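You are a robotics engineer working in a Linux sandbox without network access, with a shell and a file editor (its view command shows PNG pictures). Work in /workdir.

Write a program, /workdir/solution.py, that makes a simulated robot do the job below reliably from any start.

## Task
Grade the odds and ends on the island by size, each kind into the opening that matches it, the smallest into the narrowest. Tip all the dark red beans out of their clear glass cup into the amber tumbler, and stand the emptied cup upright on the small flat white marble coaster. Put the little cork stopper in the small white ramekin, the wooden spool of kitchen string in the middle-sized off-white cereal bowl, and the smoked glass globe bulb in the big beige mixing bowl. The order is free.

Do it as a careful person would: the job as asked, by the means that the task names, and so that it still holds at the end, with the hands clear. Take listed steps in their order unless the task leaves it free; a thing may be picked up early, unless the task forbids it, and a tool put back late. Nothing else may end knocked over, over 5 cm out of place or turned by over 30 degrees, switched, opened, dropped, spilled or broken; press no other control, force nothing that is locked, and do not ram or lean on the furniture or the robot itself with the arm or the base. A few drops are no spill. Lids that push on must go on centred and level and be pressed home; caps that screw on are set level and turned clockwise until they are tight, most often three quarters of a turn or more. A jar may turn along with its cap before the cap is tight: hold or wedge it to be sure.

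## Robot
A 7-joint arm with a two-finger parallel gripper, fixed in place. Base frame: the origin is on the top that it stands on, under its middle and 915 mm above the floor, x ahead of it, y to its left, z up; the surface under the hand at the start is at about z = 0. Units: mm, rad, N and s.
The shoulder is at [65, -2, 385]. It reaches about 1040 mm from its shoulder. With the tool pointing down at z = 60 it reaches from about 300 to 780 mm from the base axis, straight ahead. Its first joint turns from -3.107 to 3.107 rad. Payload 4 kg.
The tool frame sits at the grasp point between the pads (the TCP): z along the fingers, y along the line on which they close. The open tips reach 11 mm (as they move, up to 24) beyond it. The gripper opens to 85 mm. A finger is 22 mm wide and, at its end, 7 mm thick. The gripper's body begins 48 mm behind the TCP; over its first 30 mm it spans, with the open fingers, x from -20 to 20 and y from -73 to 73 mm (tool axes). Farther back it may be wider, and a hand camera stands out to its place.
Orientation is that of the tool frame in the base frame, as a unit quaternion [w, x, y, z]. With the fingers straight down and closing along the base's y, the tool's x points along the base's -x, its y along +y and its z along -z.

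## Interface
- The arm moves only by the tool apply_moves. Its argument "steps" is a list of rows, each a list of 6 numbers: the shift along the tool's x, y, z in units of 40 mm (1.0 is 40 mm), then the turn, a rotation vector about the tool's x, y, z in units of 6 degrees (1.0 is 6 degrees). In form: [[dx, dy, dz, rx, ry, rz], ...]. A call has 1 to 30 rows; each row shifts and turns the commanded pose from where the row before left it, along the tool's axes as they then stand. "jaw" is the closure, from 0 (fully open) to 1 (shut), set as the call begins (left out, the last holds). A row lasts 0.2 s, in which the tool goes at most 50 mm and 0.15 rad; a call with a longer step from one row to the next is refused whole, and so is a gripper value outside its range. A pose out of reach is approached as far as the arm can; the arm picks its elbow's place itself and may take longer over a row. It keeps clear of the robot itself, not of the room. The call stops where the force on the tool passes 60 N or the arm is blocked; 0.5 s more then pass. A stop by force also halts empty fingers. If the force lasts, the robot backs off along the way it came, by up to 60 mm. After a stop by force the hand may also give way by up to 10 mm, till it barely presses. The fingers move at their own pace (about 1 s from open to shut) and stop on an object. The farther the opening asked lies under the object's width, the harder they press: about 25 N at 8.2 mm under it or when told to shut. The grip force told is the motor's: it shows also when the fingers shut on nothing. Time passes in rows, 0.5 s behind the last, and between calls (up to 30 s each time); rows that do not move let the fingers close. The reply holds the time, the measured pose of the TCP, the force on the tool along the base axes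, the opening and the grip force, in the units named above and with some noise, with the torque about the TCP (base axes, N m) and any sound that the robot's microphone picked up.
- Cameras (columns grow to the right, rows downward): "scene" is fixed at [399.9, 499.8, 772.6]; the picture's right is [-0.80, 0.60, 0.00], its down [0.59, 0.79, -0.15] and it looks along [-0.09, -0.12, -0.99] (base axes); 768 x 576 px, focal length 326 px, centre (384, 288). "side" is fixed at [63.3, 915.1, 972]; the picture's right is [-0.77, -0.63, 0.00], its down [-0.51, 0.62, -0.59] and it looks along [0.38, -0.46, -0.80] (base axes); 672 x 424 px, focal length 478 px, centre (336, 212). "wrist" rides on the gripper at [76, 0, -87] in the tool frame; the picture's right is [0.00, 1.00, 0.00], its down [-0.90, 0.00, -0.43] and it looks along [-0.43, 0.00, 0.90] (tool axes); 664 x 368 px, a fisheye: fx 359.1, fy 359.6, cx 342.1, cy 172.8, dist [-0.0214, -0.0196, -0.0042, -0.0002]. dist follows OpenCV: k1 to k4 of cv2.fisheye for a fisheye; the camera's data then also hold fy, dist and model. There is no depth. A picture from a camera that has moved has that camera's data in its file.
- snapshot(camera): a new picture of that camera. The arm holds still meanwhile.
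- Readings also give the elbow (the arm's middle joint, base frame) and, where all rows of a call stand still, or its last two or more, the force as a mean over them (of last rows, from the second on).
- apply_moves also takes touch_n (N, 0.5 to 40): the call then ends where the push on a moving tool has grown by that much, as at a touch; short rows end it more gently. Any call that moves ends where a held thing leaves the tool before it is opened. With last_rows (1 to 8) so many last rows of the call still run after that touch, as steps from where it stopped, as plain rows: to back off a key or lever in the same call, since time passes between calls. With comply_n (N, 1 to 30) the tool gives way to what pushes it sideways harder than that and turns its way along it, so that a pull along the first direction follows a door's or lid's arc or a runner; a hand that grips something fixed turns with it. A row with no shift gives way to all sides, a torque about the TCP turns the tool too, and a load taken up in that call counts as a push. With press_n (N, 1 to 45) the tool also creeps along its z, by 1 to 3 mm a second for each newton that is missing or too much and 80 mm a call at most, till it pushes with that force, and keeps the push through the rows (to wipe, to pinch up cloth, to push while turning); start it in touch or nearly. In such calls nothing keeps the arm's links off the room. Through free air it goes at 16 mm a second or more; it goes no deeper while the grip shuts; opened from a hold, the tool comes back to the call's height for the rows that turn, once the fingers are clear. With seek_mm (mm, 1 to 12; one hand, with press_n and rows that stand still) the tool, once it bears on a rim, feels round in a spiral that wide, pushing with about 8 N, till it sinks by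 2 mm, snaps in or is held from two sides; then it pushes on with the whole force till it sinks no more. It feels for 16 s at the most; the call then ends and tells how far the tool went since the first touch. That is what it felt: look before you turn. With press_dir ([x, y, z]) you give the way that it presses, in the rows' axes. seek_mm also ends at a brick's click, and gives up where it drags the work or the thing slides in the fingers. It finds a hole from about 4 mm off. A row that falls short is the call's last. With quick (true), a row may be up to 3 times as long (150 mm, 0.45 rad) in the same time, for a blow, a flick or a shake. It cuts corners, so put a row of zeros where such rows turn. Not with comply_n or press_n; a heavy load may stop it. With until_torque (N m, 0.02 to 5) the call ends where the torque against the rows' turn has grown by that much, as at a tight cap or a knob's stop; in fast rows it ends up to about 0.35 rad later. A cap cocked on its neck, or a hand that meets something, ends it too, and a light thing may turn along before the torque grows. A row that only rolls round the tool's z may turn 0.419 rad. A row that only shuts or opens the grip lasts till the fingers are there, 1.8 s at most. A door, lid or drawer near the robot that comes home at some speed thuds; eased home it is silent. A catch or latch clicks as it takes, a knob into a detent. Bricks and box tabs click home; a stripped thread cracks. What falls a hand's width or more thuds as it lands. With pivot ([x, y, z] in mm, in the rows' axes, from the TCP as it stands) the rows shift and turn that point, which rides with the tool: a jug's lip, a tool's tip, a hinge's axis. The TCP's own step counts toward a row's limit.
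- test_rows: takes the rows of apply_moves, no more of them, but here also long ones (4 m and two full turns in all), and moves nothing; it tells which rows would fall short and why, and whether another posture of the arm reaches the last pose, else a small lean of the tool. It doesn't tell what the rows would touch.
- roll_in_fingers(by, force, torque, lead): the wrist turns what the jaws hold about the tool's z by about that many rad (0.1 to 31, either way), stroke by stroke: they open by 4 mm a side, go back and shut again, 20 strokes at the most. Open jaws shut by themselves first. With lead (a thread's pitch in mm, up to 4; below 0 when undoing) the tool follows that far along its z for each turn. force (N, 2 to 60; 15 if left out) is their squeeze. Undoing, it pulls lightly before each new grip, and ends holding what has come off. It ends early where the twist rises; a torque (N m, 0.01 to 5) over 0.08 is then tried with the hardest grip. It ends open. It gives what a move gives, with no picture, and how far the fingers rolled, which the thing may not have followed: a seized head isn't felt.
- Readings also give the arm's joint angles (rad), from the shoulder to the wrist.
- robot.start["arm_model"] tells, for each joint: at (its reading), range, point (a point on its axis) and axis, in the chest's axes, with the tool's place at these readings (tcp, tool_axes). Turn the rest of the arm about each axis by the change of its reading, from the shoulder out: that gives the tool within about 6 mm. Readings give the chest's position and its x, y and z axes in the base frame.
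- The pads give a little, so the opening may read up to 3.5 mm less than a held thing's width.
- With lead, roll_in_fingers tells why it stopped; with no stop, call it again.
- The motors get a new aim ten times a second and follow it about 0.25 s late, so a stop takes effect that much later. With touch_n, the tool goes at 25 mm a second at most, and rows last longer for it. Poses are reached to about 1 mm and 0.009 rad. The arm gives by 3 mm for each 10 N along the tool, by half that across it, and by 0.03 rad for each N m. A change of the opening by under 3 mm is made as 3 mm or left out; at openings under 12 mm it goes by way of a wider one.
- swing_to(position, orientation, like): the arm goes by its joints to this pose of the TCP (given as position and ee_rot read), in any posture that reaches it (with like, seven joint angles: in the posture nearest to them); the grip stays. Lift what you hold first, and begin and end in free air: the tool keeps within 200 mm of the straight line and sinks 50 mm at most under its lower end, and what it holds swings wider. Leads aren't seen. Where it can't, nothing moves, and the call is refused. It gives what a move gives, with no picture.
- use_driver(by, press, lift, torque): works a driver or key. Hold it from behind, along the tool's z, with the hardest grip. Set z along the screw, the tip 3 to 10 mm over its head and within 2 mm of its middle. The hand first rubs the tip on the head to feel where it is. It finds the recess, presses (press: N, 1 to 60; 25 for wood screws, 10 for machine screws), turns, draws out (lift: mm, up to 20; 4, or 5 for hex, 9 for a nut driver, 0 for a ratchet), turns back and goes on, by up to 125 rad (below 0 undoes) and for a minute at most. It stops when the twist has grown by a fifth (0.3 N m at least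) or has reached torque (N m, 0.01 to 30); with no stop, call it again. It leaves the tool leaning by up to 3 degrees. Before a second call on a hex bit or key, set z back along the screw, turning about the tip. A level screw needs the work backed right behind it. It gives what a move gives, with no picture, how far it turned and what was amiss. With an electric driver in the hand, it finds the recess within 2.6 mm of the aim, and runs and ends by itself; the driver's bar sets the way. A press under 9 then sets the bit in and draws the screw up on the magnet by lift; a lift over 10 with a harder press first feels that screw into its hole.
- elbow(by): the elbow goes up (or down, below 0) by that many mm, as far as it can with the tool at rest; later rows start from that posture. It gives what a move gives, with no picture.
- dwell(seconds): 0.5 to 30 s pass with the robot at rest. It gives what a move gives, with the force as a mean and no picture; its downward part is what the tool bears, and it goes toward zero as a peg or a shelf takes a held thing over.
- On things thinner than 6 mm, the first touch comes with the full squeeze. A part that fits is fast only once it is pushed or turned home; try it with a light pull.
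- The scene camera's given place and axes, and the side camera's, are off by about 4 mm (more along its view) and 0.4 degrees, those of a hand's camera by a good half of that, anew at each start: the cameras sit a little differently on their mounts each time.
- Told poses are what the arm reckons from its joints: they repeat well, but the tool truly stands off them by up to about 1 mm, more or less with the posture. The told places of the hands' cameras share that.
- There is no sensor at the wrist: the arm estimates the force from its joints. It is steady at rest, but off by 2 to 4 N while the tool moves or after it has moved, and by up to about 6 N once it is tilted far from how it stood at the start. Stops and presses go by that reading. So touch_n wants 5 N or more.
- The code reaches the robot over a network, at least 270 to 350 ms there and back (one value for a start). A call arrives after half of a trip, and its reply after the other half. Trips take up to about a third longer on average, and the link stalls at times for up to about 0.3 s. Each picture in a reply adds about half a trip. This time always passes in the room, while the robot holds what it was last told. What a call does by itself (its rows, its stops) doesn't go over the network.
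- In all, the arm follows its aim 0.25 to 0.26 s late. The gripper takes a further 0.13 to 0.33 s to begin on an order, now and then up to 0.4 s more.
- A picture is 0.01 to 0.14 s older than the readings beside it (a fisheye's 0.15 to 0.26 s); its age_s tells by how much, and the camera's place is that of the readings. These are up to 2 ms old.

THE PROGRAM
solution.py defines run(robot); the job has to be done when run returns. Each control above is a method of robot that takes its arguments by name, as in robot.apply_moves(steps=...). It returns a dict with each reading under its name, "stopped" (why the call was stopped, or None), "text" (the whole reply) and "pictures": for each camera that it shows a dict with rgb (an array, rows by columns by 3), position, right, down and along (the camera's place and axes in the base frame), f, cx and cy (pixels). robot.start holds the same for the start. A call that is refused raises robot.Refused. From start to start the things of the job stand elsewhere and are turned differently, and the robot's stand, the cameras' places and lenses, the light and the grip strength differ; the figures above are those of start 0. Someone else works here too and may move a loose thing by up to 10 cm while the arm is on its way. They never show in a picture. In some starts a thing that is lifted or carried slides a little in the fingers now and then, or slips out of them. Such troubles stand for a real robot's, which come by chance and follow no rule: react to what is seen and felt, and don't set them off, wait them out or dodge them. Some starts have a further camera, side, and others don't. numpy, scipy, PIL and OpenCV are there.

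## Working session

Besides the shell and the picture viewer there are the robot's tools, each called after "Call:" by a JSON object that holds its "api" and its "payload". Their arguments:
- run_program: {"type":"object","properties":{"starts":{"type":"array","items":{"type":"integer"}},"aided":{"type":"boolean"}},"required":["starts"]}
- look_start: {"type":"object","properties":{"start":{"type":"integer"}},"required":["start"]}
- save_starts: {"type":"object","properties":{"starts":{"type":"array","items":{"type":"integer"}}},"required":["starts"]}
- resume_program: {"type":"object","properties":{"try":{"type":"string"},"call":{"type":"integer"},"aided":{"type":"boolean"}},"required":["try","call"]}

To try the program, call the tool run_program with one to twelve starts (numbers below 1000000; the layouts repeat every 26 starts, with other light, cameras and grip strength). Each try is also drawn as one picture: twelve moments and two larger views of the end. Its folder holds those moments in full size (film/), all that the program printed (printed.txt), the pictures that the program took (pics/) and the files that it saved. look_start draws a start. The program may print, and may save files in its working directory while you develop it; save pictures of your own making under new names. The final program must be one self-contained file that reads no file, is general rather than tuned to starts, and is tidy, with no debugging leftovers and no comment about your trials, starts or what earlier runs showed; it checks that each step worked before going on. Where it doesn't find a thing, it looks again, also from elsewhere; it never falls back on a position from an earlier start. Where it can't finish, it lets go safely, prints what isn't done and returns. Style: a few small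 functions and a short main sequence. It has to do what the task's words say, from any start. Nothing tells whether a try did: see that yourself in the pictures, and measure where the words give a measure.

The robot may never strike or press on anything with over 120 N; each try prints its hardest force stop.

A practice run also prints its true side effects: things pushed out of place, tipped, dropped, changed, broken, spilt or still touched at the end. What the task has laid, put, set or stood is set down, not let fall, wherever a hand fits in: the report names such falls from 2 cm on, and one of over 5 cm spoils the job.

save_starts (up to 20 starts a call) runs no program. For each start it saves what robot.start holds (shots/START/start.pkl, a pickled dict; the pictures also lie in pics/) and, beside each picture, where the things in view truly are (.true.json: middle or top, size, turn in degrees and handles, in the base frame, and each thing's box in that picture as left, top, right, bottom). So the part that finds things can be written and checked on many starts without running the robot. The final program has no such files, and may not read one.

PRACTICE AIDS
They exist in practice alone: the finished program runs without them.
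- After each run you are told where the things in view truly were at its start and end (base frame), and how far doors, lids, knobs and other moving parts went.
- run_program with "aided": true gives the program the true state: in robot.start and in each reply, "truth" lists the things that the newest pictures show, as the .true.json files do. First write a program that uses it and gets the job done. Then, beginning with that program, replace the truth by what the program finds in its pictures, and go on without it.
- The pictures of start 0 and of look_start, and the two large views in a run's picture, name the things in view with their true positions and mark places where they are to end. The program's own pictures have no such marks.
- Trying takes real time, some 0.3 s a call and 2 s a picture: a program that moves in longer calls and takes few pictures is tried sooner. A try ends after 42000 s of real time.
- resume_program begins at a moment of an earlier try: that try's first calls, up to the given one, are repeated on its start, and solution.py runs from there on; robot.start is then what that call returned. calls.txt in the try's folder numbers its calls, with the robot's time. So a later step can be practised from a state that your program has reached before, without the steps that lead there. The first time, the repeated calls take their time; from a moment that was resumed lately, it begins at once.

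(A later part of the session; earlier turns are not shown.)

Call:
{"api": "run_program", "payload": {"starts": [24,20,12,5,21,14], "aided": true}}

```text
start 24: the program ran to its end; ended at 204 s after 115 calls; force stops 0; side effects: none; picture: runs/008_start24/film.png
truly, at the start (base frame, mm): bean cup middle [731.0, 603.0, 50.0], turned 154.0 degrees; amber tumbler middle [638.0, 532.0, 50.0], turned -77.0 degrees; marble coaster middle [854.0, 365.0, 4.0], turned -101.0 degrees; cork stopper middle [610.0, 433.0, 17.0], turned 6.0 degrees; ramekin middle [564.0, 161.0, 20.0], turned 154.0 degrees; kitchen string spool middle [547.0, 344.0, 30.0], turned 153.0 degrees; cereal bowl middle [467.0, 59.0, 30.0], turned 46.0 degrees; smoked globe bulb middle [292.0, 602.0, 44.0], turned -33.0 degrees; mixing bowl middle [325.0, 256.0, 45.0], turned -43.0 degrees; slotted wooden block middle [94.0, 310.0, 85.0], turned -43.0 degrees
truly, at the end (base frame, mm): bean cup middle [860.0, 368.0, 58.0], turned 112.0 degrees; amber tumbler middle [638.0, 529.0, 50.0], turned -82.0 degrees; marble coaster middle [854.0, 365.0, 4.0], turned -101.0 degrees; cork stopper middle [566.0, 163.0, 24.0], turned -6.0 degrees; ramekin middle [564.0, 161.0, 20.0], turned 154.0 degrees; kitchen string spool middle [469.0, 60.0, 37.0], turned 167.0 degrees; cereal bowl middle [467.0, 59.0, 30.0], turned 46.0 degrees; smoked globe bulb middle [344.0, 265.0, 53.0], turned 47.0 degrees; mixing bowl middle [325.0, 256.0, 45.0], turned -43.0 degrees
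truly, parts that move: baking cabinet right drawer slides from 0 (shut) to 460 (open) mm: 0 at the start, 0 to 0 on the way, 0 at the end

start 20: the program ran to its end; ended at 192 s after 111 calls; force stops 0; side effects: none; picture: runs/008_start20/film.png
truly, at the start (base frame, mm): bean cup middle [654.0, 470.0, 50.0], turned -77.0 degrees; amber tumbler middle [758.0, 384.0, 50.0], turned 140.0 degrees; marble coaster middle [825.0, 491.0, 4.0], turned 48.0 degrees; cork stopper middle [370.0, 491.0, 17.0], turned 84.0 degrees; ramekin middle [649.0, 135.0, 20.0], turned -54.0 degrees; kitchen string spool middle [558.0, 619.0, 30.0], turned 76.0 degrees; cereal bowl middle [496.0, 49.0, 30.0], turned 164.0 degrees; smoked globe bulb middle [322.0, 616.0, 44.0], turned -39.0 degrees; mixing bowl middle [341.0, 247.0, 45.0], turned 37.0 degrees
truly, at the end (base frame, mm): bean cup middle [827.0, 492.0, 58.0], turned -90.0 degrees; amber tumbler middle [758.0, 384.0, 50.0], turned 140.0 degrees; marble coaster middle [825.0, 491.0, 4.0], turned 48.0 degrees; cork stopper middle [639.0, 136.0, 18.0], turned 112.0 degrees; ramekin middle [650.0, 132.0, 20.0], turned -54.0 degrees; kitchen string spool middle [497.0, 50.0, 37.0], turned 29.0 degrees; cereal bowl middle [496.0, 49.0, 30.0], turned 164.0 degrees; smoked globe bulb middle [356.0, 247.0, 51.0], turned 38.0 degrees; mixing bowl middle [341.0, 247.0, 45.0], turned 37.0 degrees

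start 12: the program ran to its end; ended at 205 s after 113 calls; force stops 0; side effects: glass tipped; spilled 22 ml or g; glass was pushed out of place; something was spilt; picture: runs/008_start12/film.png
truly, at the start (base frame, mm): bean cup middle [493.0, 457.0, 50.0], turned 4.0 degrees; amber tumbler middle [846.0, 512.0, 50.0], turned -20.0 degrees; marble coaster middle [709.0, 618.0, 4.0], turned -31.0 degrees; cork stopper middle [617.0, 438.0, 17.0], turned -44.0 degrees; ramekin middle [555.0, 294.0, 20.0], turned 50.0 degrees; kitchen string spool middle [355.0, 503.0, 30.0], turned -155.0 degrees; cereal bowl middle [426.0, 63.0, 30.0], turned 120.0 degrees; smoked globe bulb middle [273.0, 662.0, 44.0], turned -31.0 degrees; mixing bowl middle [319.0, 318.0, 45.0], turned -41.0 degrees
truly, at the end (base frame, mm): bean cup middle [709.0, 620.0, 58.0], turned 82.0 degrees; amber tumbler middle [793.0, 607.0, 30.0], turned 20.0 degrees; marble coaster middle [709.0, 618.0, 4.0], turned -31.0 degrees; cork stopper middle [556.0, 294.0, 24.0], turned -42.0 degrees; ramekin middle [555.0, 294.0, 20.0], turned 50.0 degrees; kitchen string spool middle [426.0, 63.0, 37.0], turned 167.0 degrees; cereal bowl middle [426.0, 63.0, 30.0], turned 120.0 degrees; smoked globe bulb middle [330.0, 328.0, 53.0], turned 60.0 degrees; mixing bowl middle [319.0, 318.0, 45.0], turned -41.0 degrees
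truly, parts that move: baking cabinet right drawer slides from 0 (shut) to 460 (open) mm: 0 at the start, 0 to 0 on the way, 0 at the end

start 5: the program ran to its end; ended at 205 s after 113 calls; force stops 0; side effects: glass tipped; spilled 120 ml or g; glass was pushed out of place; something was spilt; picture: runs/008_start5/film.png
truly, at the start (base frame, mm): bean cup middle [746.0, 570.0, 50.0], turned -138.0 degrees; amber tumbler middle [494.0, 150.0, 50.0], turned -143.0 degrees; marble coaster middle [747.0, 431.0, 4.0], turned 36.0 degrees; cork stopper middle [513.0, 295.0, 17.0], turned -32.0 degrees; ramekin middle [595.0, 93.0, 20.0], turned 153.0 degrees; kitchen string spool middle [542.0, 430.0, 30.0], turned 176.0 degrees; cereal bowl middle [392.0, 9.0, 30.0], turned -148.0 degrees; smoked globe bulb middle [339.0, 623.0, 44.0], turned -40.0 degrees; mixing bowl middle [336.0, 276.0, 45.0], turned -50.0 degrees
truly, at the end (base frame, mm): bean cup middle [747.0, 433.0, 58.0], turned -137.0 degrees; amber tumbler middle [462.0, 101.0, 28.0], turned 147.0 degrees; marble coaster middle [747.0, 431.0, 4.0], turned 36.0 degrees; cork stopper middle [593.0, 93.0, 24.0], turned -55.0 degrees; ramekin middle [595.0, 93.0, 20.0], turned 153.0 degrees; kitchen string spool middle [390.0, 8.0, 37.0], turned 137.0 degrees; cereal bowl middle [391.0, 8.0, 30.0], turned -147.0 degrees; smoked globe bulb middle [352.0, 288.0, 53.0], turned 51.0 degrees; mixing bowl middle [336.0, 276.0, 45.0], turned -50.0 degrees
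truly, parts that move: baking cabinet right drawer slides from 0 (shut) to 460 (open) mm: 0 at the start, 0 to 0 on the way, 0 at the end

start 21: the program ran to its end; ended at 192 s after 110 calls; force stops 0; side effects: none; picture: runs/008_start21/film.png
truly, at the start (base frame, mm): bean cup middle [637.0, 785.0, 50.0], turned 43.0 degrees; amber tumbler middle [599.0, 353.0, 50.0], turned -35.0 degrees; marble coaster middle [567.0, 661.0, 4.0], turned 79.0 degrees; cork stopper middle [677.0, 393.0, 17.0], turned 129.0 degrees; ramekin middle [558.0, 240.0, 20.0], turned -39.0 degrees; kitchen string spool middle [474.0, 455.0, 30.0], turned -24.0 degrees; cereal bowl middle [437.0, 124.0, 30.0], turned -121.0 degrees; smoked globe bulb middle [230.0, 684.0, 44.0], turned -31.0 degrees; mixing bowl middle [310.0, 312.0, 45.0], turned 42.0 degrees
truly, at the end (base frame, mm): bean cup middle [574.0, 672.0, 58.0], turned 40.0 degrees; amber tumbler middle [599.0, 353.0, 50.0], turned -35.0 degrees; marble coaster middle [567.0, 661.0, 4.0], turned 79.0 degrees; cork stopper middle [558.0, 241.0, 24.0], turned 89.0 degrees; ramekin middle [558.0, 240.0, 20.0], turned -39.0 degrees; kitchen string spool middle [438.0, 124.0, 37.0], turned -50.0 degrees; cereal bowl middle [437.0, 124.0, 30.0], turned -121.0 degrees; smoked globe bulb middle [241.0, 679.0, 46.0], turned -12.0 degrees; mixing bowl middle [310.0, 312.0, 45.0], turned 42.0 degrees
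truly, parts that move: baking cabinet right drawer slides from 0 (shut) to 460 (open) mm: 0 at the start, 0 to 0 on the way, 0 at the end

start 14: the program ran to its end; ended at 207 s after 116 calls; force stops 0; side effects: glass tipped; spilled 120 ml or g; glass was pushed out of place; something was spilt; picture: runs/008_start14/film.png
truly, at the start (base frame, mm): bean cup middle [728.0, 18.0, 50.0], turned -18.0 degrees; amber tumbler middle [435.0, -289.0, 50.0], turned 13.0 degrees; marble coaster middle [868.0, -384.0, 4.0], turned 113.0 degrees; cork stopper middle [501.0, -230.0, 17.0], turned -92.0 degrees; ramekin middle [533.0, -416.0, 20.0], turned -107.0 degrees; kitchen string spool middle [434.0, 66.0, 30.0], turned 94.0 degrees; cereal bowl middle [313.0, -397.0, 30.0], turned 85.0 degrees; smoked globe bulb middle [560.0, 157.0, 44.0], turned -79.0 degrees; mixing bowl middle [339.0, -111.0, 45.0], turned -89.0 degrees
truly, at the end (base frame, mm): bean cup middle [869.0, -385.0, 58.0], turned -57.0 degrees; amber tumbler middle [343.0, -292.0, 30.0], turned 82.0 degrees; marble coaster middle [869.0, -384.0, 4.0], turned 113.0 degrees; cork stopper middle [532.0, -416.0, 24.0], turned -49.0 degrees; ramekin middle [533.0, -416.0, 20.0], turned -107.0 degrees; kitchen string spool middle [313.0, -395.0, 37.0], turned 9.0 degrees; cereal bowl middle [313.0, -397.0, 30.0], turned 85.0 degrees; smoked globe bulb middle [343.0, -122.0, 51.0], turned -23.0 degrees; mixing bowl middle [339.0, -111.0, 45.0], turned -89.0 degrees
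truly, parts that move: baking cabinet right drawer slides from 0 (shut) to 460 (open) mm: 0 at the start, 0 to 0 on the way, 0 at the end
```

```bash
cd /workdir; ls; cat motion.py
```

```text
__pycache__
aided_full.py
kin.py
mont.py
motion.py
ov.py
pics
plans.py
pourplan.py
runs
sh.py
shots
solution.py
start0
summ.py
t1.py
v
import cv2
import numpy as np
from scipy.spatial.transform import Rotation

UP = np.array([0.0, 0.0, 1.0])
SWING_HEIGHT = 300
deg = np.radians


# ---------------------------------------------------------------- geometry

def turn(axis, angle):
    """Rotation matrices about one axis, for one angle or an array of them."""
    angle = np.asarray(angle, float)
    vectors = angle.reshape(-1, 1) * np.asarray(axis, float)
    return Rotation.from_rotvec(vectors).as_matrix().reshape(angle.shape + (3, 3))


def yaw(angle):
    return turn((0, 0, 1), angle)


def nod(angle):
    return turn((0, 1, 0), angle)


def roll(angle):
    return turn((1, 0, 0), angle)


def spin(axes):
    """Rotation vectors of rotation matrices."""
    return Rotation.from_matrix(axes.reshape(-1, 3, 3)).as_rotvec().reshape(axes.shape[:-1])


def heading(angle):
    return np.stack([np.cos(angle), np.sin(angle), 0 * angle], -1)


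def aim(bearing, pitch):
    """Tool axes with the fingers along a bearing, dipped by pitch, and the camera on top."""
    return yaw(bearing) @ nod(np.pi / 2 + np.asarray(pitch)) @ yaw(np.pi)


def frame(place=(0, 0, 0), axes=np.eye(3)):
    pose = np.zeros(np.broadcast_shapes(np.shape(place)[:-1], axes.shape[:-2]) + (4, 4))
    pose[..., :3, :3], pose[..., :3, 3], pose[..., 3, 3] = axes, place, 1
    return pose


def raised(pose, by):
    return frame(pose[..., :3, 3] + by * UP, pose[..., :3, :3])


def backed(pose, by):
    return pose @ frame((0, 0, -by))


def carried(pose, points):
    return points @ np.swapaxes(pose[..., :3, :3], -1, -2) + pose[..., None, :3, 3]


def tip_reach(opening):
    return 24 - 13 * (opening / 85) ** 3


def hand_balls(opening):
    """Balls (x, y, z, radius in the tool frame) that cover the hand and the wrist."""
    half, tip = opening / 2, tip_reach(opening)
    side = [(x, half + 3, z, 5) for x in (-7, 7) for z in (tip - 4, tip - 16, tip - 28)]
    side += [(0, half + 10, tip - 45, 14), (0, 0.45 * half + 42, -55, 14), (0, 55, -80, 16),
             (0, 0.4 * half + 14, -60, 19), (55, 28, -160, 22), (-43, 9, -93, 12), (-43, 9, -114, 12)]
    middle = [(0, 0, -105, 38), (80, 0, -94, 23), (55, 0, -160, 22), (0, 0, -285, 48), (0, 0, -315, 52)]
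    middle += [(0, 0, z, 41) for z in range(-135, -260, -30)]
    return np.array(side + [(x, -y, z, r) for x, y, z, r in side] + middle, float)


def gaps(points, radii, obstacles):
    """Least distance from balls to upright tubes (x, y, inner radius, outer radius, top)."""
    least = np.full(points.shape[:-2], 1000.0)
    for x, y, inner, outer, top in obstacles:
        out = np.hypot(points[..., 0] - x, points[..., 1] - y)
        across, above = np.maximum(out - outer, inner - out if inner else -outer), points[..., 2] - top
        away = np.hypot(np.maximum(across, 0), np.maximum(above, 0)) + np.minimum(np.maximum(across, above), 0)
        least = np.minimum(least, (away - radii).min(-1))
    return least


# ---------------------------------------------------------------- the arm

class Arm:
    """The robot's moves, with a model of its joints to try a move out before making it."""

    def __init__(self, robot):
        self.robot, self.state = robot, robot.start
        model = robot.start["arm_model"]
        points = np.array(model["point"])
        self.shoulder = np.array([*points[0][:2], points[1][2]]) + robot.start["chest position"]
        self.upper = np.linalg.norm(points[3] - points[1])
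        self.fore = np.linalg.norm(points[5] - points[3])
        self.hand = np.linalg.norm(model["tcp"] - points[5])
        self.limits = np.array(model["range"])

    @property
    def pose(self):
        w, x, y, z = self.state["ee_rot"]
        return frame(self.state["position"], Rotation.from_quat([x, y, z, w]).as_matrix())

    @property
    def angles(self):
        return np.array(self.state["joint angles"])

    def bearing(self, place):
        return np.arctan2(place[1] - self.shoulder[1], place[0] - self.shoulder[0])

    def posture(self, pose):
        """Elbow-up joint angles for tool poses."""
        x, y, z = np.moveaxis(pose[..., :3, 3] - self.hand * pose[..., :3, 2] - self.shoulder, -1, 0)
        cosine = (x * x + y * y + z * z - self.upper ** 2 - self.fore ** 2) / (2 * self.upper * self.fore)
        base, bend = np.arctan2(y, x), np.arccos(np.clip(cosine, -1, 0.999))
        lean = np.arctan2(np.hypot(x, y), z) - np.arctan2(np.sin(bend), self.upper / self.fore + np.cos(bend))
        wrist = np.swapaxes(yaw(base) @ nod(lean + bend), -1, -2) @ pose[..., :3, :3] @ yaw(np.pi)
        sign = np.where(wrist[..., 2, 0] > 0, -1, 1)
        twist = -np.arctan2(sign * wrist[..., 1, 2], sign * wrist[..., 0, 2])
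        flex = sign * np.arccos(np.clip(wrist[..., 2, 2], -1, 1))
        last = -np.arctan2(sign * wrist[..., 2, 1], -sign * wrist[..., 2, 0])
        return np.stack([base, lean, 0 * lean, bend, twist, flex, last], -1)

    def chain(self, angles):
        """The tool's pose, and each joint's place and axis."""
        lengths = (0, 0, self.upper, 0, self.fore, 0, self.hand)
        directions = np.array([UP, (0, 1, 0), -UP, (0, 1, 0), -UP, (0, 1, 0), -UP])
        place, axes, places, lines = np.zeros(angles.shape[:-1] + (3,)) + self.shoulder, np.eye(3), [], []
        for k, (length, direction) in enumerate(zip(lengths, directions)):
            axes = axes @ turn(direction, angles[..., k])
            places.append(place)
            lines.append(axes @ direction)
            place = place + length * axes[..., 2]
        return frame(place, axes @ yaw(np.pi)), np.stack(places, -2), np.stack(lines, -2)

    def follow(self, angles, paths):
        """The joint angles along paths (paths x steps x 4 x 4) when the joints move as little as they can."""
        trail, misses = [], []
        for goal in np.swapaxes(paths, 0, 1):
            for _ in range(4):
                pose, places, lines = self.chain(angles)
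                miss = np.c_[(goal - pose)[:, :3, 3] / 300, spin(goal[:, :3, :3] @ np.swapaxes(pose[:, :3, :3], 1, 2))]
                rates = np.concatenate([np.cross(lines, pose[:, None, :3, 3] - places) / 300, lines], -1)
                step = rates @ np.linalg.solve(np.swapaxes(rates, 1, 2) @ rates + 1e-3 * np.eye(6), miss[..., None])
                angles = angles + np.clip(step[..., 0], -0.4, 0.4)
            trail.append(angles)
            misses.append(300 * np.linalg.norm(miss, axis=1))
        return np.stack(trail, 1), np.max(misses, 0)

    def merit(self, paths, balls, obstacles, start=None):
        """A score for each path, roughly the room left round the arm in mm; below 0 it cannot be taken."""
        start = self.posture(paths[:, 0]) if start is None else np.tile(start, (len(paths), 1))
        trail, miss = self.follow(start, paths)
        places = self.chain(trail)[1]
        forearm = [places[..., 5, :] + k * (places[..., 3, :] - places[..., 5, :]) for k in np.linspace(0.2, 1, 5)]
        points = np.concatenate([carried(paths, balls[:, :3]), np.stack(forearm, -2)], -2)
        radii = np.r_[balls[:, 3], [52] * len(forearm)]
        above_top = (points[..., 2] - radii)[..., radii > 10].min(-1)
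        room = np.minimum(gaps(points, radii, obstacles), above_top).min(-1)
        slack = np.minimum(trail - self.limits[:, 0], self.limits[:, 1] - trail).min((1, 2))
        slack = np.minimum(slack, trail[..., 3].min(-1) - 0.15)
        off_column = np.linalg.norm((places[..., 5, :2] - self.shoulder[:2]), axis=-1).min(-1) - 130
        sag = np.maximum(420 - places[..., 3, 2].min(-1), 0)
        score = np.min([room, 10 + 0.25 * room, 150 * slack, 14 + 20 * slack, off_column], 0)
        return np.minimum(score, 22) - 10 * np.maximum(miss - 2, 0) - (sag / 90) ** 2

    def glide(self, poses, step=40.0, twist=0.12, **options):
        """Take the tool through poses in straight rows; False if it was stopped on the way."""
        rows, here = [], self.pose
        for goal in np.reshape(poses, (-1, 4, 4)):
            shift, rotation = (goal - here)[:3, 3], spin(here[:3, :3].T @ goal[:3, :3])
            count = int(np.ceil(max(np.linalg.norm(shift) / step, np.linalg.norm(rotation) / twist, 1e-6)))
            for k in range(count):
                axes = here[:3, :3] @ turn(rotation, k / count)
                rows.append(np.r_[shift @ axes / 40, np.degrees(rotation) / 6] / count)
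            here = goal
        for first in range(0, len(rows), 30):
            self.state = self.robot.apply_moves(steps=np.array(rows[first:first + 30]).tolist(), **options)
            if self.state["stopped"]:
                return False
        return True

    def arc(self, goal, height, count=12):
        """A way to the goal: up to a height, round the base, and down."""
        ends = [frame(axes=yaw(-self.bearing(pose[:3, 3]))) @ frame(-self.shoulder) @ pose for pose in (self.pose, goal)]
        share = np.linspace(0, 1, count)
        bearings = np.interp(share, (0, 1), (self.bearing(self.pose[:3, 3]), self.bearing(goal[:3, 3])))
        axes = ends[0][:3, :3] @ turn(spin(ends[0][:3, :3].T @ ends[1][:3, :3]), share)
        places = ends[0][:3, 3] + share[:, None] * (ends[1] - ends[0])[:3, 3]
        way = frame(self.shoulder) @ frame(axes=yaw(bearings)) @ frame(places, axes)
        way[:, 2, 3] = np.maximum(way[:, 2, 3], height)
        return np.concatenate([[(way[0] + self.pose) / 2], way, [(way[-1] + goal) / 2, goal]])

    def travel(self, goal, balls, obstacles, step=45.0):
        """Go to the goal on the lowest arc that keeps clear."""
        heights = np.arange(100, 460, 40)
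        ways = np.array([self.arc(goal, height) for height in heights])
        scores = self.merit(ways, balls, obstacles, self.angles)
        self.last = scores.round(1)
        way = ways[np.argmax(scores - 0.02 * heights)]
        kept, last = [], self.pose
        for k in range(1, len(way) - 2):
            far = np.linalg.norm((way[k] - last)[:3, 3]) > 60 or np.linalg.norm(spin(last[:3, :3].T @ way[k, :3, :3])) > 0.2
            if far or (k in (1, len(way) - 3) and abs((way[k] - (last if k == 1 else goal))[2, 3]) > 5):
                kept.append(last := way[k])
        return self.glide(kept + [goal], step=step)

    def lift_elbow(self):
        if abs(self.angles[2]) > 0.45:
            self.state = self.robot.elbow(by=300)

    def swing(self, pose, like=None):
        x, y, z, w = Rotation.from_matrix(pose[:3, :3]).as_quat().tolist()
        like = self.posture(pose) if like is None else like
        self.state = self.robot.swing_to(position=pose[:3, 3].tolist(), orientation=[w, x, y, z], like=like.tolist())

    def reach(self, goal, obstacles):
        """Take the empty hand to the goal, untwisting the wrist high up if it would arrive wound up."""
        like = self.posture(goal)
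        arrival = self.follow(self.angles[None], self.arc(goal, 0)[None])[0][0, -1]
        if np.abs(arrival[4:]).max() > 2.2 and np.abs(arrival - like).max() > 1.5:
            high = raised(goal, max(SWING_HEIGHT - goal[2, 3], 0))
            self.glide(raised(self.pose, max(SWING_HEIGHT - self.pose[2, 3], 0)))
            like = self.follow(like[None], np.linspace(goal, high, 6)[None])[0][0, -1]
            try:
                self.swing(high, like); print('swung',like.round(1))
            except self.robot.Refused:
                print('swing refused')
        done = self.travel(goal, hand_balls(85), obstacles)
        self.lift_elbow()
        return done

    def jaws(self, opening):
        self.state = self.robot.apply_moves(steps=[[0.0] * 6], jaw=float(np.clip(1 - opening / 85, 0, 1)))
        return self.state["opening"]
```

```bash
cd /workdir; cat plans.py; cat aided_full.py
```

```text
from motion import *
CUP,TUMBLER,COASTER,CORK,RAMEKIN,SPOOL,CEREAL,BULB,MIXING='bean cup','amber tumbler','marble coaster','cork stopper','ramekin','kitchen string spool','cereal bowl','smoked globe bulb','mixing bowl'
SIZES={CUP:(0,39,100),TUMBLER:(0,31,100),COASTER:(0,48,8),CORK:(0,13,34),RAMEKIN:(36,45,41),SPOOL:(0,30,60),CEREAL:(58,72,61),MIXING:(92,110,91),BULB:(0,46,90),'slotted wooden block':(0,105,170)}
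FLOOR={RAMEKIN:6,CEREAL:7,MIXING:8,COASTER:8}
OPEN={CORK:50,SPOOL:85,BULB:80,CUP:85}
RELEASE={CORK:36,SPOOL:74,BULB:78,CUP:85}
WIDTH={CORK:24,SPOOL:60,BULB:61,CUP:75}
def obst(W,skip=()): return [(*W[n][:2,3],*SIZES[n]) for n in W if n not in skip]
def load_balls(name,grip):
    if name==CUP: B=[(0,0,36,37),(0,0,65,38)]+[(30*np.cos(a),30*np.sin(a),z,9) for a in np.arange(8)*np.pi/4 for z in (8,92)]
    if name==CORK: B=[(0,0,10,10),(0,0,24,10)]
    if name==SPOOL: B=[(22*np.cos(a),22*np.sin(a),z,9) for a in np.arange(8)*np.pi/4 for z in (8,52)]
    if name==BULB: B=[(0,0,0,9),(-40,0,0,9)]+[(36*np.cos(a),36*np.sin(a),0,9) for a in np.arange(8)*np.pi/4]+[(0,0,-36,9)]
    B=np.array(B,float); return np.c_[carried(np.linalg.inv(grip),B[:,:3]),B[:,3]]
def pick_path(G): return np.stack([backed(G,d) for d in (130,90,45,0)]+[raised(G,60),raised(G,120)],-3)
def place_path(P): return np.stack([raised(P,120),raised(P,60),P,backed(P,40),backed(P,80)],-3)
OFFS=deg(np.arange(-90,91,10))
BULB_TILT=deg(19)
def grips(name):
    """tool pose in the thing's frame, penalty"""
    if name==CORK: return [(backed(frame((0,0,23),aim(0,deg(p))),11),abs(p-75)/10) for p in (90,80,70,60,50,40)]
    if name==SPOOL: return [(frame((0,0,40),aim(0,deg(p))),abs(p-75)/10) for p in (90,80,70,60,50,40)]
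    if name==BULB:
        out=[]
        for p in (-6,2,10,18):
            for r in range(-20,21,4):
                g=frame((-52,0,0),roll(deg(r))@aim(0,deg(90+p)))
                rest=frame((0,0,42),nod(-BULB_TILT))@g
                tips=carried(rest,np.array([(x,y,0) for x in (-11,11) for y in (-47,47)],float))
                depth=min((tips[:,2].min()-3)/-rest[2,2],13)
                if depth>4: out.append((backed(g,18-depth),(13-depth)/2+abs(p-2)/8))
        return out
def rests(arm,name,bowl,W,grip):
    c=W[bowl][:3,3]+FLOOR[bowl]*UP
    if name==BULB:
        offs=deg(np.arange(-150,151,15)); P=[];pen=[]
        unroll=roll(-np.arctan2(grip[1,2],-grip[2,2]))
        for t in (18,12,6):
            P.append(frame(c,yaw(arm.bearing(c)+offs))@frame((28,0,42),nod(-deg(t))@unroll)); pen.append(np.abs(offs)+(18-t)/3)
        return np.concatenate(P),np.concatenate(pen)
    return frame(c,yaw(arm.bearing(c)+OFFS)),2*np.abs(OFFS)
def plan_place(arm,name,bowl,W,grip):
    P,pen=rests(arm,name,bowl,W,grip); P=P@grip
    m=arm.merit(place_path(P),hand_balls(RELEASE[name]),obst(W,(name,)+((bowl,) if bowl==COASTER else ())))-pen
    return m.max(),P[m.argmax()]
def plan_pick(arm,name,W,grip):
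    if name==BULB: G=(W[name]@grip)[None]; pen=0; ob=obst(W)
    else: G=frame(W[name][:3,3],yaw(arm.bearing(W[name][:3,3])+OFFS))@grip; pen=2*np.abs(OFFS); ob=obst(W,(name,))
    if name==BULB: ob=obst(W,(name,))
    m=arm.merit(pick_path(G),hand_balls(OPEN[name]),ob)-pen
    return m.max(),G[m.argmax()]
def plan_grade(arm,name,bowl,W):
    res=[]
    for g,pen in grips(name):
        a,G=plan_pick(arm,name,W,g)
        if a<-5: continue
        b,P=plan_place(arm,name,bowl,W,g)
        res.append((min(a,b)+.2*(a+b)-pen,g,G,a,b,pen))
    return max(res,key=lambda r:r[0])
def pour_path(tumbler,grip,side,toward,tilts,short=10,gap=5):
    tilts=np.asarray(tilts,float)
    axes=yaw(toward)@nod(tilts)@yaw(-side)
    rise=gap+np.maximum(45/np.tan(np.maximum(tilts,.3)),-2)
    lip=np.array([*tumbler[:2],100])-short*heading(toward)+rise[:,None]*UP
    return frame(lip-axes@(39*heading(side)+100*UP),axes)@grip
def plan_pour(arm,W,grip):
    tum=W[TUMBLER][:3,3]
    opts=[(s*side,arm.bearing(tum)+o+s*side,1.5*abs(o)+2*abs(side-deg(80))) for s in (1,-1) for side in deg([50,65,80,90]) for o in OFFS]
    paths=np.array([pour_path(tum,grip,s,t,deg([45,60,75,90,105,122])) for s,t,_ in opts])
    m=arm.merit(paths,hand_balls(75),obst(W,(CUP,)))
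    L=load_balls(CUP,grip); m=np.minimum(m,gaps(carried(paths,L[:,:3]),L[:,3],obst(W,(CUP,TUMBLER))).min(-1))-np.array([o[2] for o in opts])
    return m.max(),opts[m.argmax()][:2]
GRIPS=[(15,45,1),(20,45,.5),(25,48,0),(30,48,0),(35,55,1),(40,60,2),(45,65,3),(50,70,4),(55,75,5)]
def plan_beans(arm,W):
    res=[]
    for p,h,pen in GRIPS:
        g=frame((-2,0,h),aim(0,deg(p)))
        a,G=plan_pick(arm,CUP,W,g); b,P=plan_place(arm,CUP,COASTER,W,g); c,o=plan_pour(arm,W,g)
        res.append((min(a,b,c)+.1*(a+b+c)-pen,g,G,a,b,c,p,np.degrees(o[0]),np.degrees(o[1]-o[0]-arm.bearing(W[TUMBLER][:3,3]))))
    return max(res,key=lambda r:r[0])
def from_truth(things,W):
    for t in things:
        n=t['name']; c=np.array(t['centre'],float)
        if n==BULB:
            b=deg(t['yaw']-7); W[n]=frame(c+21*heading(b)-2*UP,yaw(b)@nod(-BULB_TILT))
        elif n in SIZES: W[n]=frame(c-t['size'][2]/2*UP)
    return W
if __name__=='__main__':
    import pickle,json,glob,time,types
    for s in range(26):
        d=pickle.load(open(f'shots/{s}/start.pkl','rb')); W={}
        for f in glob.glob(f'shots/{s}/pics/*.true.json'): from_truth(json.load(open(f))['things'],W)
        arm=Arm(types.SimpleNamespace(start=d)); t=time.time(); print(s,end=' ')
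        for n,b in ((CORK,RAMEKIN),(SPOOL,CEREAL),(BULB,MIXING)):
            r=plan_grade(arm,n,b,W); print('|',np.round(r[3:]),end=''); W[n]=W[b]
        print('|',np.round(plan_beans(arm,W)[3:]),round(time.time()-t,1))
import sys,os,pickle,time
sys.path.insert(0,'/workdir')
from plans import *
def run(robot):
    sys.stdout=open('log.txt','w',buffering=1)
    W=from_truth(robot.start['truth'],{})
    arm=Arm(robot); shots=[]; TT={t['name']:t for t in robot.start['truth']}
    def log(tag,goal=None):
        s=arm.state; e=''
        if goal is not None: e=str((arm.pose[:3,3]-goal[:3,3]).round(1))
        known=('t','position','ee_rot','force','mean force','torque','opening','grip_force','joint angles','elbow','chest position','chest axes',"joints allow a turn about the tool's z of")
        print(tag,s['t'],e,'F',s['force'],'open',s['opening'],s['grip_force'],np.round(s['joint angles'],1),[l[:150] for l in s['text'].split('\n') if l.split(':')[0] not in known and 'as was asked' not in l and l[-5:]!='row 1'])
    def shot(n,cams=('wrist',),hold=None):
        for c in cams:
            r=robot.snapshot(camera=c); r['arm']=arm.state; shots.append((n,c,r))
            for t in r['truth']:
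                if t['name'] in TT and t['name']!=hold and not n.endswith('open') and np.linalg.norm(np.subtract(t['centre'],TT[t['name']]['centre']))>3: print('   MOVED',n,TT[t['name']]['centre'],t)
                TT[t['name']]=t
            from_truth([t for t in r['truth'] if t['name']!=hold],W)
    def balls(name,g): return np.r_[hand_balls(WIDTH[name]),load_balls(name,g)]
    def pick(name,plan):
        for k in range(3):
            r=plan(); g,G=r[1:3]; c=W[name].copy(); print(name,np.round(r[3:],1))
            arm.reach(backed(G,150),obst(W)); log('hover',backed(G,150)); shot(name+' hover')
            if np.abs(W[name]-c).max()>3: continue
            arm.glide(backed(G,65),step=30,jaw=1-OPEN[name]/85); log('pre'); shot(name+' pre')
            if np.abs(W[name]-c).max()>3: arm.glide(backed(G,150)); continue
            arm.glide(G,step=12); log('at',G); shot(name+' at')
            if np.abs(W[name]-c).max()>3: arm.glide(backed(G,150)); continue
            arm.jaws(WIDTH[name]-13); log('shut',G); shot(name+' shut')
            arm.glide(raised(G,130),step=20); log('lift',raised(G,130)); shot(name+' lift',hold=name)
            return g
    def place(name,bowl,g):
        for k in range(3):
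            m,P=plan_place(arm,name,bowl,W,g); c=W[bowl].copy()
            arm.travel(raised(P,120),balls(name,g),obst(W,(name,)),step=35); arm.lift_elbow(); log('over',raised(P,120)); shot(name+' over',hold=name)
            if np.abs(W[bowl]-c).max()>3: continue
            arm.glide(raised(P,12),step=20); log('down'); shot(name+' down',hold=name)
            arm.glide(raised(P,-8),step=1.5,touch_n=5); log('touch',P)
            arm.jaws(RELEASE[name]); log('open',P); shot(name+' open')
            arm.glide([backed(arm.pose,50),backed(arm.pose,130)],step=20); log('away'); shot(name+' away',('wrist','scene'))
            return
    try:
        b=np.mean([arm.bearing(W[n][:3,3]) for n in W if 'block' not in n])
        arm.swing(frame(arm.shoulder*[1,1,0]+520*heading(b)+380*UP,aim(b,deg(60)))); log('home')
        for db,r,z,p in ((-.5,430,380,75),(0,430,380,75),(.5,430,380,75),(.33,650,330,48),(-.33,650,330,48)):
            arm.travel(frame(arm.shoulder*[1,1,0]+r*heading(b+db)+z*UP,aim(b+db,deg(p))),hand_balls(85),obst(W)); log('survey'); shot('survey')
        shot('survey',[c for c in robot.start['pictures'] if c!='wrist'])
        for name,bowl in ((BULB,MIXING),(SPOOL,CEREAL),(CORK,RAMEKIN)):
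            g=pick(name,lambda:plan_grade(arm,name,bowl,W)); place(name,bowl,g)
        g=pick(CUP,lambda:plan_beans(arm,W))
        m,(side,to)=plan_pour(arm,W,g)
        path=lambda t:pour_path(W[TUMBLER][:3,3],g,side,to,deg(t))
        up=path([0.])[0]; up[2,3]=g[2,3]+135
        arm.travel(up,balls(CUP,g),obst(W,(CUP,)),step=35); arm.lift_elbow(); log('up',up); shot('up',hold=CUP)
        arm.glide(raised(path([22,45]),15),step=15,twist=.07); arm.lift_elbow(); log('45'); shot('45',hold=CUP)
        arm.glide(path([55,65,75]),step=12,twist=.04); arm.lift_elbow(); log('75'); shot('75',hold=CUP)
        for t0 in range(75,120,15):
            pp=path(np.arange(t0+.5,t0+15.1,.5)); arm.glide(pp); log(t0+15,pp[-1]); shot(str(t0+15),hold=CUP)
        arm.glide([raised(pp[-1],20),*raised(path([90,60,30]),30),up]); log('back'); shot('back',hold=CUP)
        place(CUP,COASTER,g)
    finally:
        pass
        pickle.dump(shots,open('shots.pkl','wb'))
```

```bash
cd /workdir; ls runs/008_start12; cat runs/008_start12/log.txt | cut -c1-220 | tail -60; grep -l MOVED runs/*/log.txt
```

```text
calls.txt
film
film.png
log.txt
pics
printed.txt
shots.pkl
solution.py
home 7.4  F [2.3, 0.8, -0.7] open 85.0 0.0 [ 0.8  0.2  0.   1.9 -0.   0.6  0. ] []
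survey 9.9  F [2.6, 0.8, 0.1] open 85.0 0.0 [ 0.4  0.1  0.2  1.8 -0.1  0.9  0.1] []
survey 12.5  F [2.2, -1.0, -1.2] open 85.0 0.0 [ 0.7  0.1 -0.   1.8  0.   0.9 -0. ] []
survey 15.2  F [2.6, 1.0, 0.7] open 85.0 0.1 [ 1.   0.2 -0.3  1.8  0.1  0.9 -0.1] []
survey 18.2  F [-0.8, 0.2, 1.9] open 85.0 0.0 [ 1.   0.5 -0.1  1.7  0.2  0.2 -0.2] []
survey 21.8  F [2.7, 2.6, -0.7] open 85.0 0.3 [ 0.4  0.5 -0.1  1.8  0.1  0.2 -0.1] []
smoked globe bulb [16.6 11.6  1. ]
hover 30.1 [ 2.3  0.8 -0.1] F [2.1, 1.8, -1.7] open 85.0 0.0 [ 1.5  1.1  0.3  0.7 -0.   1.2 -2. ] []
pre 32.3  F [0.6, 0.8, 0.6] open 80.5 0.1 [ 1.5  1.2  0.3  0.8 -0.1  1.1 -2. ] []
at 34.9 [ 1.4  0.1 -0.1] F [0.8, 1.8, -0.8] open 80.5 0.0 [ 1.5  1.3  0.3  0.7 -0.1  1.  -2. ] []
shut 37.1 [0.9 0.6 1.2] F [1.2, 1.8, 0.0] open 64.4 35.7 [ 1.5  1.3  0.3  0.7 -0.1  1.  -2. ] []
lift 40.1 [ 0.1  0.3 -0.4] F [0.1, 0.5, 0.8] open 58.8 34.7 [ 1.5  1.2  0.3  0.7 -0.1  1.2 -2. ] []
over 45.2 [ 0.6 -0.7 -1.7] F [0.9, -0.9, -0.8] open 58.8 34.7 [ 0.7  0.6 -0.3  2.1  0.3  0.5 -0.3] []
down 47.8  F [-0.6, 1.1, -0.3] open 58.8 34.9 [ 0.8  0.8 -0.1  2.1  0.4  0.2 -0.4] []
touch 50.5 [-0.4  0.7  6.8] F [0.6, 0.7, -1.0] open 58.8 32.8 [ 0.8  0.8 -0.1  2.1  0.4  0.2 -0.4] []
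open 52.1 [-0.3  0.8  6.9] F [0.4, 0.7, -0.2] open 78.4 0.1 [ 0.8  0.8 -0.1  2.1  0.4  0.2 -0.4] []
away 54.9  F [-0.3, -0.4, -3.7] open 78.4 0.1 [ 0.7  0.5 -0.3  2.1  0.3  0.6 -0.3] []
kitchen string spool [19.3  4.7  1.5]
hover 58.1 [-0.2  0.4  0.5] F [1.3, -0.9, -0.1] open 78.4 0.1 [ 0.9  0.9 -0.3  1.3  0.2  1.  -0.3] []
pre 60.2  F [-0.3, 0.5, -0.4] open 85.0 0.1 [ 0.9  1.  -0.2  1.3  0.3  0.9 -0.3] []
at 62.8 [ 1.   0.3 -0.4] F [1.4, 1.9, -0.5] open 85.0 0.0 [ 0.9  1.1 -0.2  1.3  0.3  0.8 -0.4] []
shut 65.6 [ 0.5  0.1 -0.2] F [1.0, 0.6, -0.2] open 55.6 35.1 [ 0.9  1.1 -0.2  1.3  0.3  0.7 -0.4] []
lift 68.4 [0.7 0.2 0.1] F [1.1, -0.1, -2.6] open 55.6 35.6 [ 0.9  0.9 -0.2  1.3  0.2  1.  -0.3] []
over 73.6 [1.2 0.5 0.4] F [1.4, 1.2, -1.2] open 55.6 34.8 [ 0.1  0.5 -0.1  2.1  0.1  0.5 -0.1] []
down 76.2  F [0.9, -0.1, 0.8] open 55.6 35.8 [ 0.1  0.8 -0.   2.1  0.2  0.2 -0.2] []
touch 79.9 [-0.2  0.   0.3] F [-0.1, -0.2, 0.7] open 55.6 35.2 [ 0.1  0.8 -0.   2.1  0.2  0.2 -0.2] []
open 81.6 [-0.1  0.   0.3] F [0.4, 0.0, -0.1] open 74.5 0.0 [ 0.1  0.8 -0.   2.1  0.2  0.2 -0.2] []
away 84.3  F [1.8, 0.1, -1.6] open 74.5 0.0 [ 0.1  0.5 -0.1  2.1  0.1  0.6 -0.1] []
cork stopper [20.4  8.   1.5]
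hover 89.5 [-1.7  0.7  0.5] F [-0.8, 0.2, -1.3] open 74.5 0.0 [ 0.6  1.2 -0.1  0.5  0.1  1.5 -0.2] []
pre 92.2  F [2.0, -1.4, -0.9] open 50.4 0.0 [ 0.6  1.3 -0.1  0.5  0.1  1.3 -0.2] []
at 94.8 [-0.4  0.4  0.1] F [0.7, -0.6, -0.5] open 50.4 0.1 [ 0.6  1.4 -0.1  0.5  0.1  1.2 -0.2] []
shut 97.2 [-0.8  0.3 -0.3] F [0.5, -0.3, -2.1] open 24.1 35.9 [ 0.6  1.4 -0.1  0.5  0.1  1.2 -0.2] []
lift 99.9 [-0.1  0.5  0. ] F [-1.0, 2.0, -0.3] open 24.1 35.1 [ 0.6  1.3 -0.1  0.5  0.1  1.4 -0.2] []
over 102.8 [ 0.4 -0.9 -1. ] F [0.0, 0.4, -2.5] open 24.1 35.6 [ 0.4  0.9 -0.2  1.3  0.2  0.9 -0.1] []
down 105.3  F [0.8, -0.4, 0.1] open 24.1 35.6 [ 0.5  1.1 -0.2  1.4  0.2  0.7 -0.1] []
touch 109.0 [0.5 0.  1.1] F [1.4, 0.0, 0.8] open 24.1 35.9 [ 0.5  1.1 -0.2  1.3  0.2  0.7 -0.1] []
open 110.5 [0.4 0.  1. ] F [1.5, 0.1, 0.3] open 36.0 0.0 [ 0.5  1.1 -0.2  1.3  0.2  0.7 -0.1] []
away 113.2  F [1.2, 1.2, -1.9] open 36.0 0.0 [ 0.4  0.9 -0.2  1.3  0.2  1.  -0.1] []
bean cup [14.1 21.1 11.7 25.  65.  40. ]
hover 121.6 [-1.2 -0.7 -1.3] F [-0.5, -0.3, -0.6] open 36.0 0.1 [ 1.5  1.5  0.3  0.6  0.7  1.6 -2.2] []
pre 123.6  F [-0.9, 0.2, 0.4] open 85.0 0.1 [ 1.5  1.5  0.3  0.8  0.7  1.4 -2.2] []
at 126.2 [-0.2 -1.2 -0.9] F [1.0, 0.1, 0.4] open 85.0 0.2 [ 1.4  1.5  0.4  0.8  0.7  1.3 -2.3] []
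shut 128.4 [-0.6 -0.8 -0.4] F [0.6, 0.1, 1.4] open 74.9 35.4 [ 1.4  1.5  0.4  0.8  0.7  1.3 -2.3] []
lift 131.3 [-0.   0.2 -0.7] F [2.1, -0.1, -4.4] open 74.9 35.7 [ 1.4  1.3  0.4  1.   0.7  1.3 -2.2] []
up 140.9 [-41.2  -4.9  -1. ] F [2.0, 0.3, -2.8] open 74.9 35.9 [ 0.3  1.6 -0.7  0.1  2.9 -1.  -2. ] ['stops so far: 1', 'stopped: the arm was blocked; the commanded pose is now the measured one']
45 146.7  F [0.7, -0.4, -0.9] open 74.9 35.1 [ 0.3  1.7 -0.7  0.   2.9 -1.  -1.9] ['stops so far: 2']
75 155.7  F [2.3, -1.7, -2.1] open 74.9 35.8 [ 0.5  1.4  0.   0.7  2.6  0.  -1.2] ['stops so far: 2']
90 163.1 [ 1.2 -0.   3.2] F [-0.1, -0.3, -2.9] open 74.9 35.4 [ 0.7  1.4  0.3  0.8  2.5  0.2 -1.1] ['stops so far: 2']
105 170.4 [ 4.8  1.8 17.7] F [2.5, 0.3, -0.5] open 74.9 35.5 [ 0.8  1.5  0.5  0.8  2.3  0.3 -1. ] ['stops so far: 2']
120 177.8 [0.7 0.1 0.6] F [1.5, -0.5, 0.4] open 74.9 35.6 [ 0.9  1.6  0.7  0.8  2.1  0.5 -0.7] ['stops so far: 2']
back 183.3  F [2.1, -1.5, 0.5] open 74.9 35.8 [ 0.3  1.6  0.1  0.   2.2 -0.8 -1.6] ['out of reach, approached as far as the arm can: row 17 (row 17: joint 4 at its end (1 is at the shoulder); short by 2.0 mm and 0.052 ra
over 192.0 [ 2.7  0.8 13.2] F [1.3, 0.0, -2.1] open 74.9 35.3 [ 0.6  1.2 -0.3  1.1  2.9  0.4 -2.7] ['stops so far: 2']
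   MOVED bean cup over [847.0, 512.0, 50.0] {'name': 'amber tumbler', 'centre': [793.0, 607.0, 30.0], 'size': [62.0, 63.0, 100.0], 'yaw': 20.0, 'tilt': 89, 'foot_top_z': [-15.0, 75.0]}
down 194.9  F [0.6, -0.1, -0.1] open 74.9 35.6 [ 0.5  1.5 -0.5  1.   3.   0.5 -2.5] ['stops so far: 2']
touch 198.9 [ 0.7  0.8 -1. ] F [2.3, 0.2, 3.7] open 74.9 35.7 [ 0.6  1.5 -0.5  1.   3.   0.5 -2.5] ['stops so far: 2']
open 200.4 [ 0.7  0.7 -0.8] F [1.5, -0.4, 3.1] open 85.0 0.1 [ 0.5  1.5 -0.5  1.   3.   0.5 -2.5] ['stops so far: 2']
away 203.5  F [2.0, 0.7, 1.1] open 85.0 0.1 [ 0.4  1.3 -0.6  1.6  3.   0.8 -2.5] ['stops so far: 2']
runs/008_start12/log.txt
runs/008_start14/log.txt
runs/008_start20/log.txt
runs/008_start24/log.txt
runs/008_start5/log.txt
```

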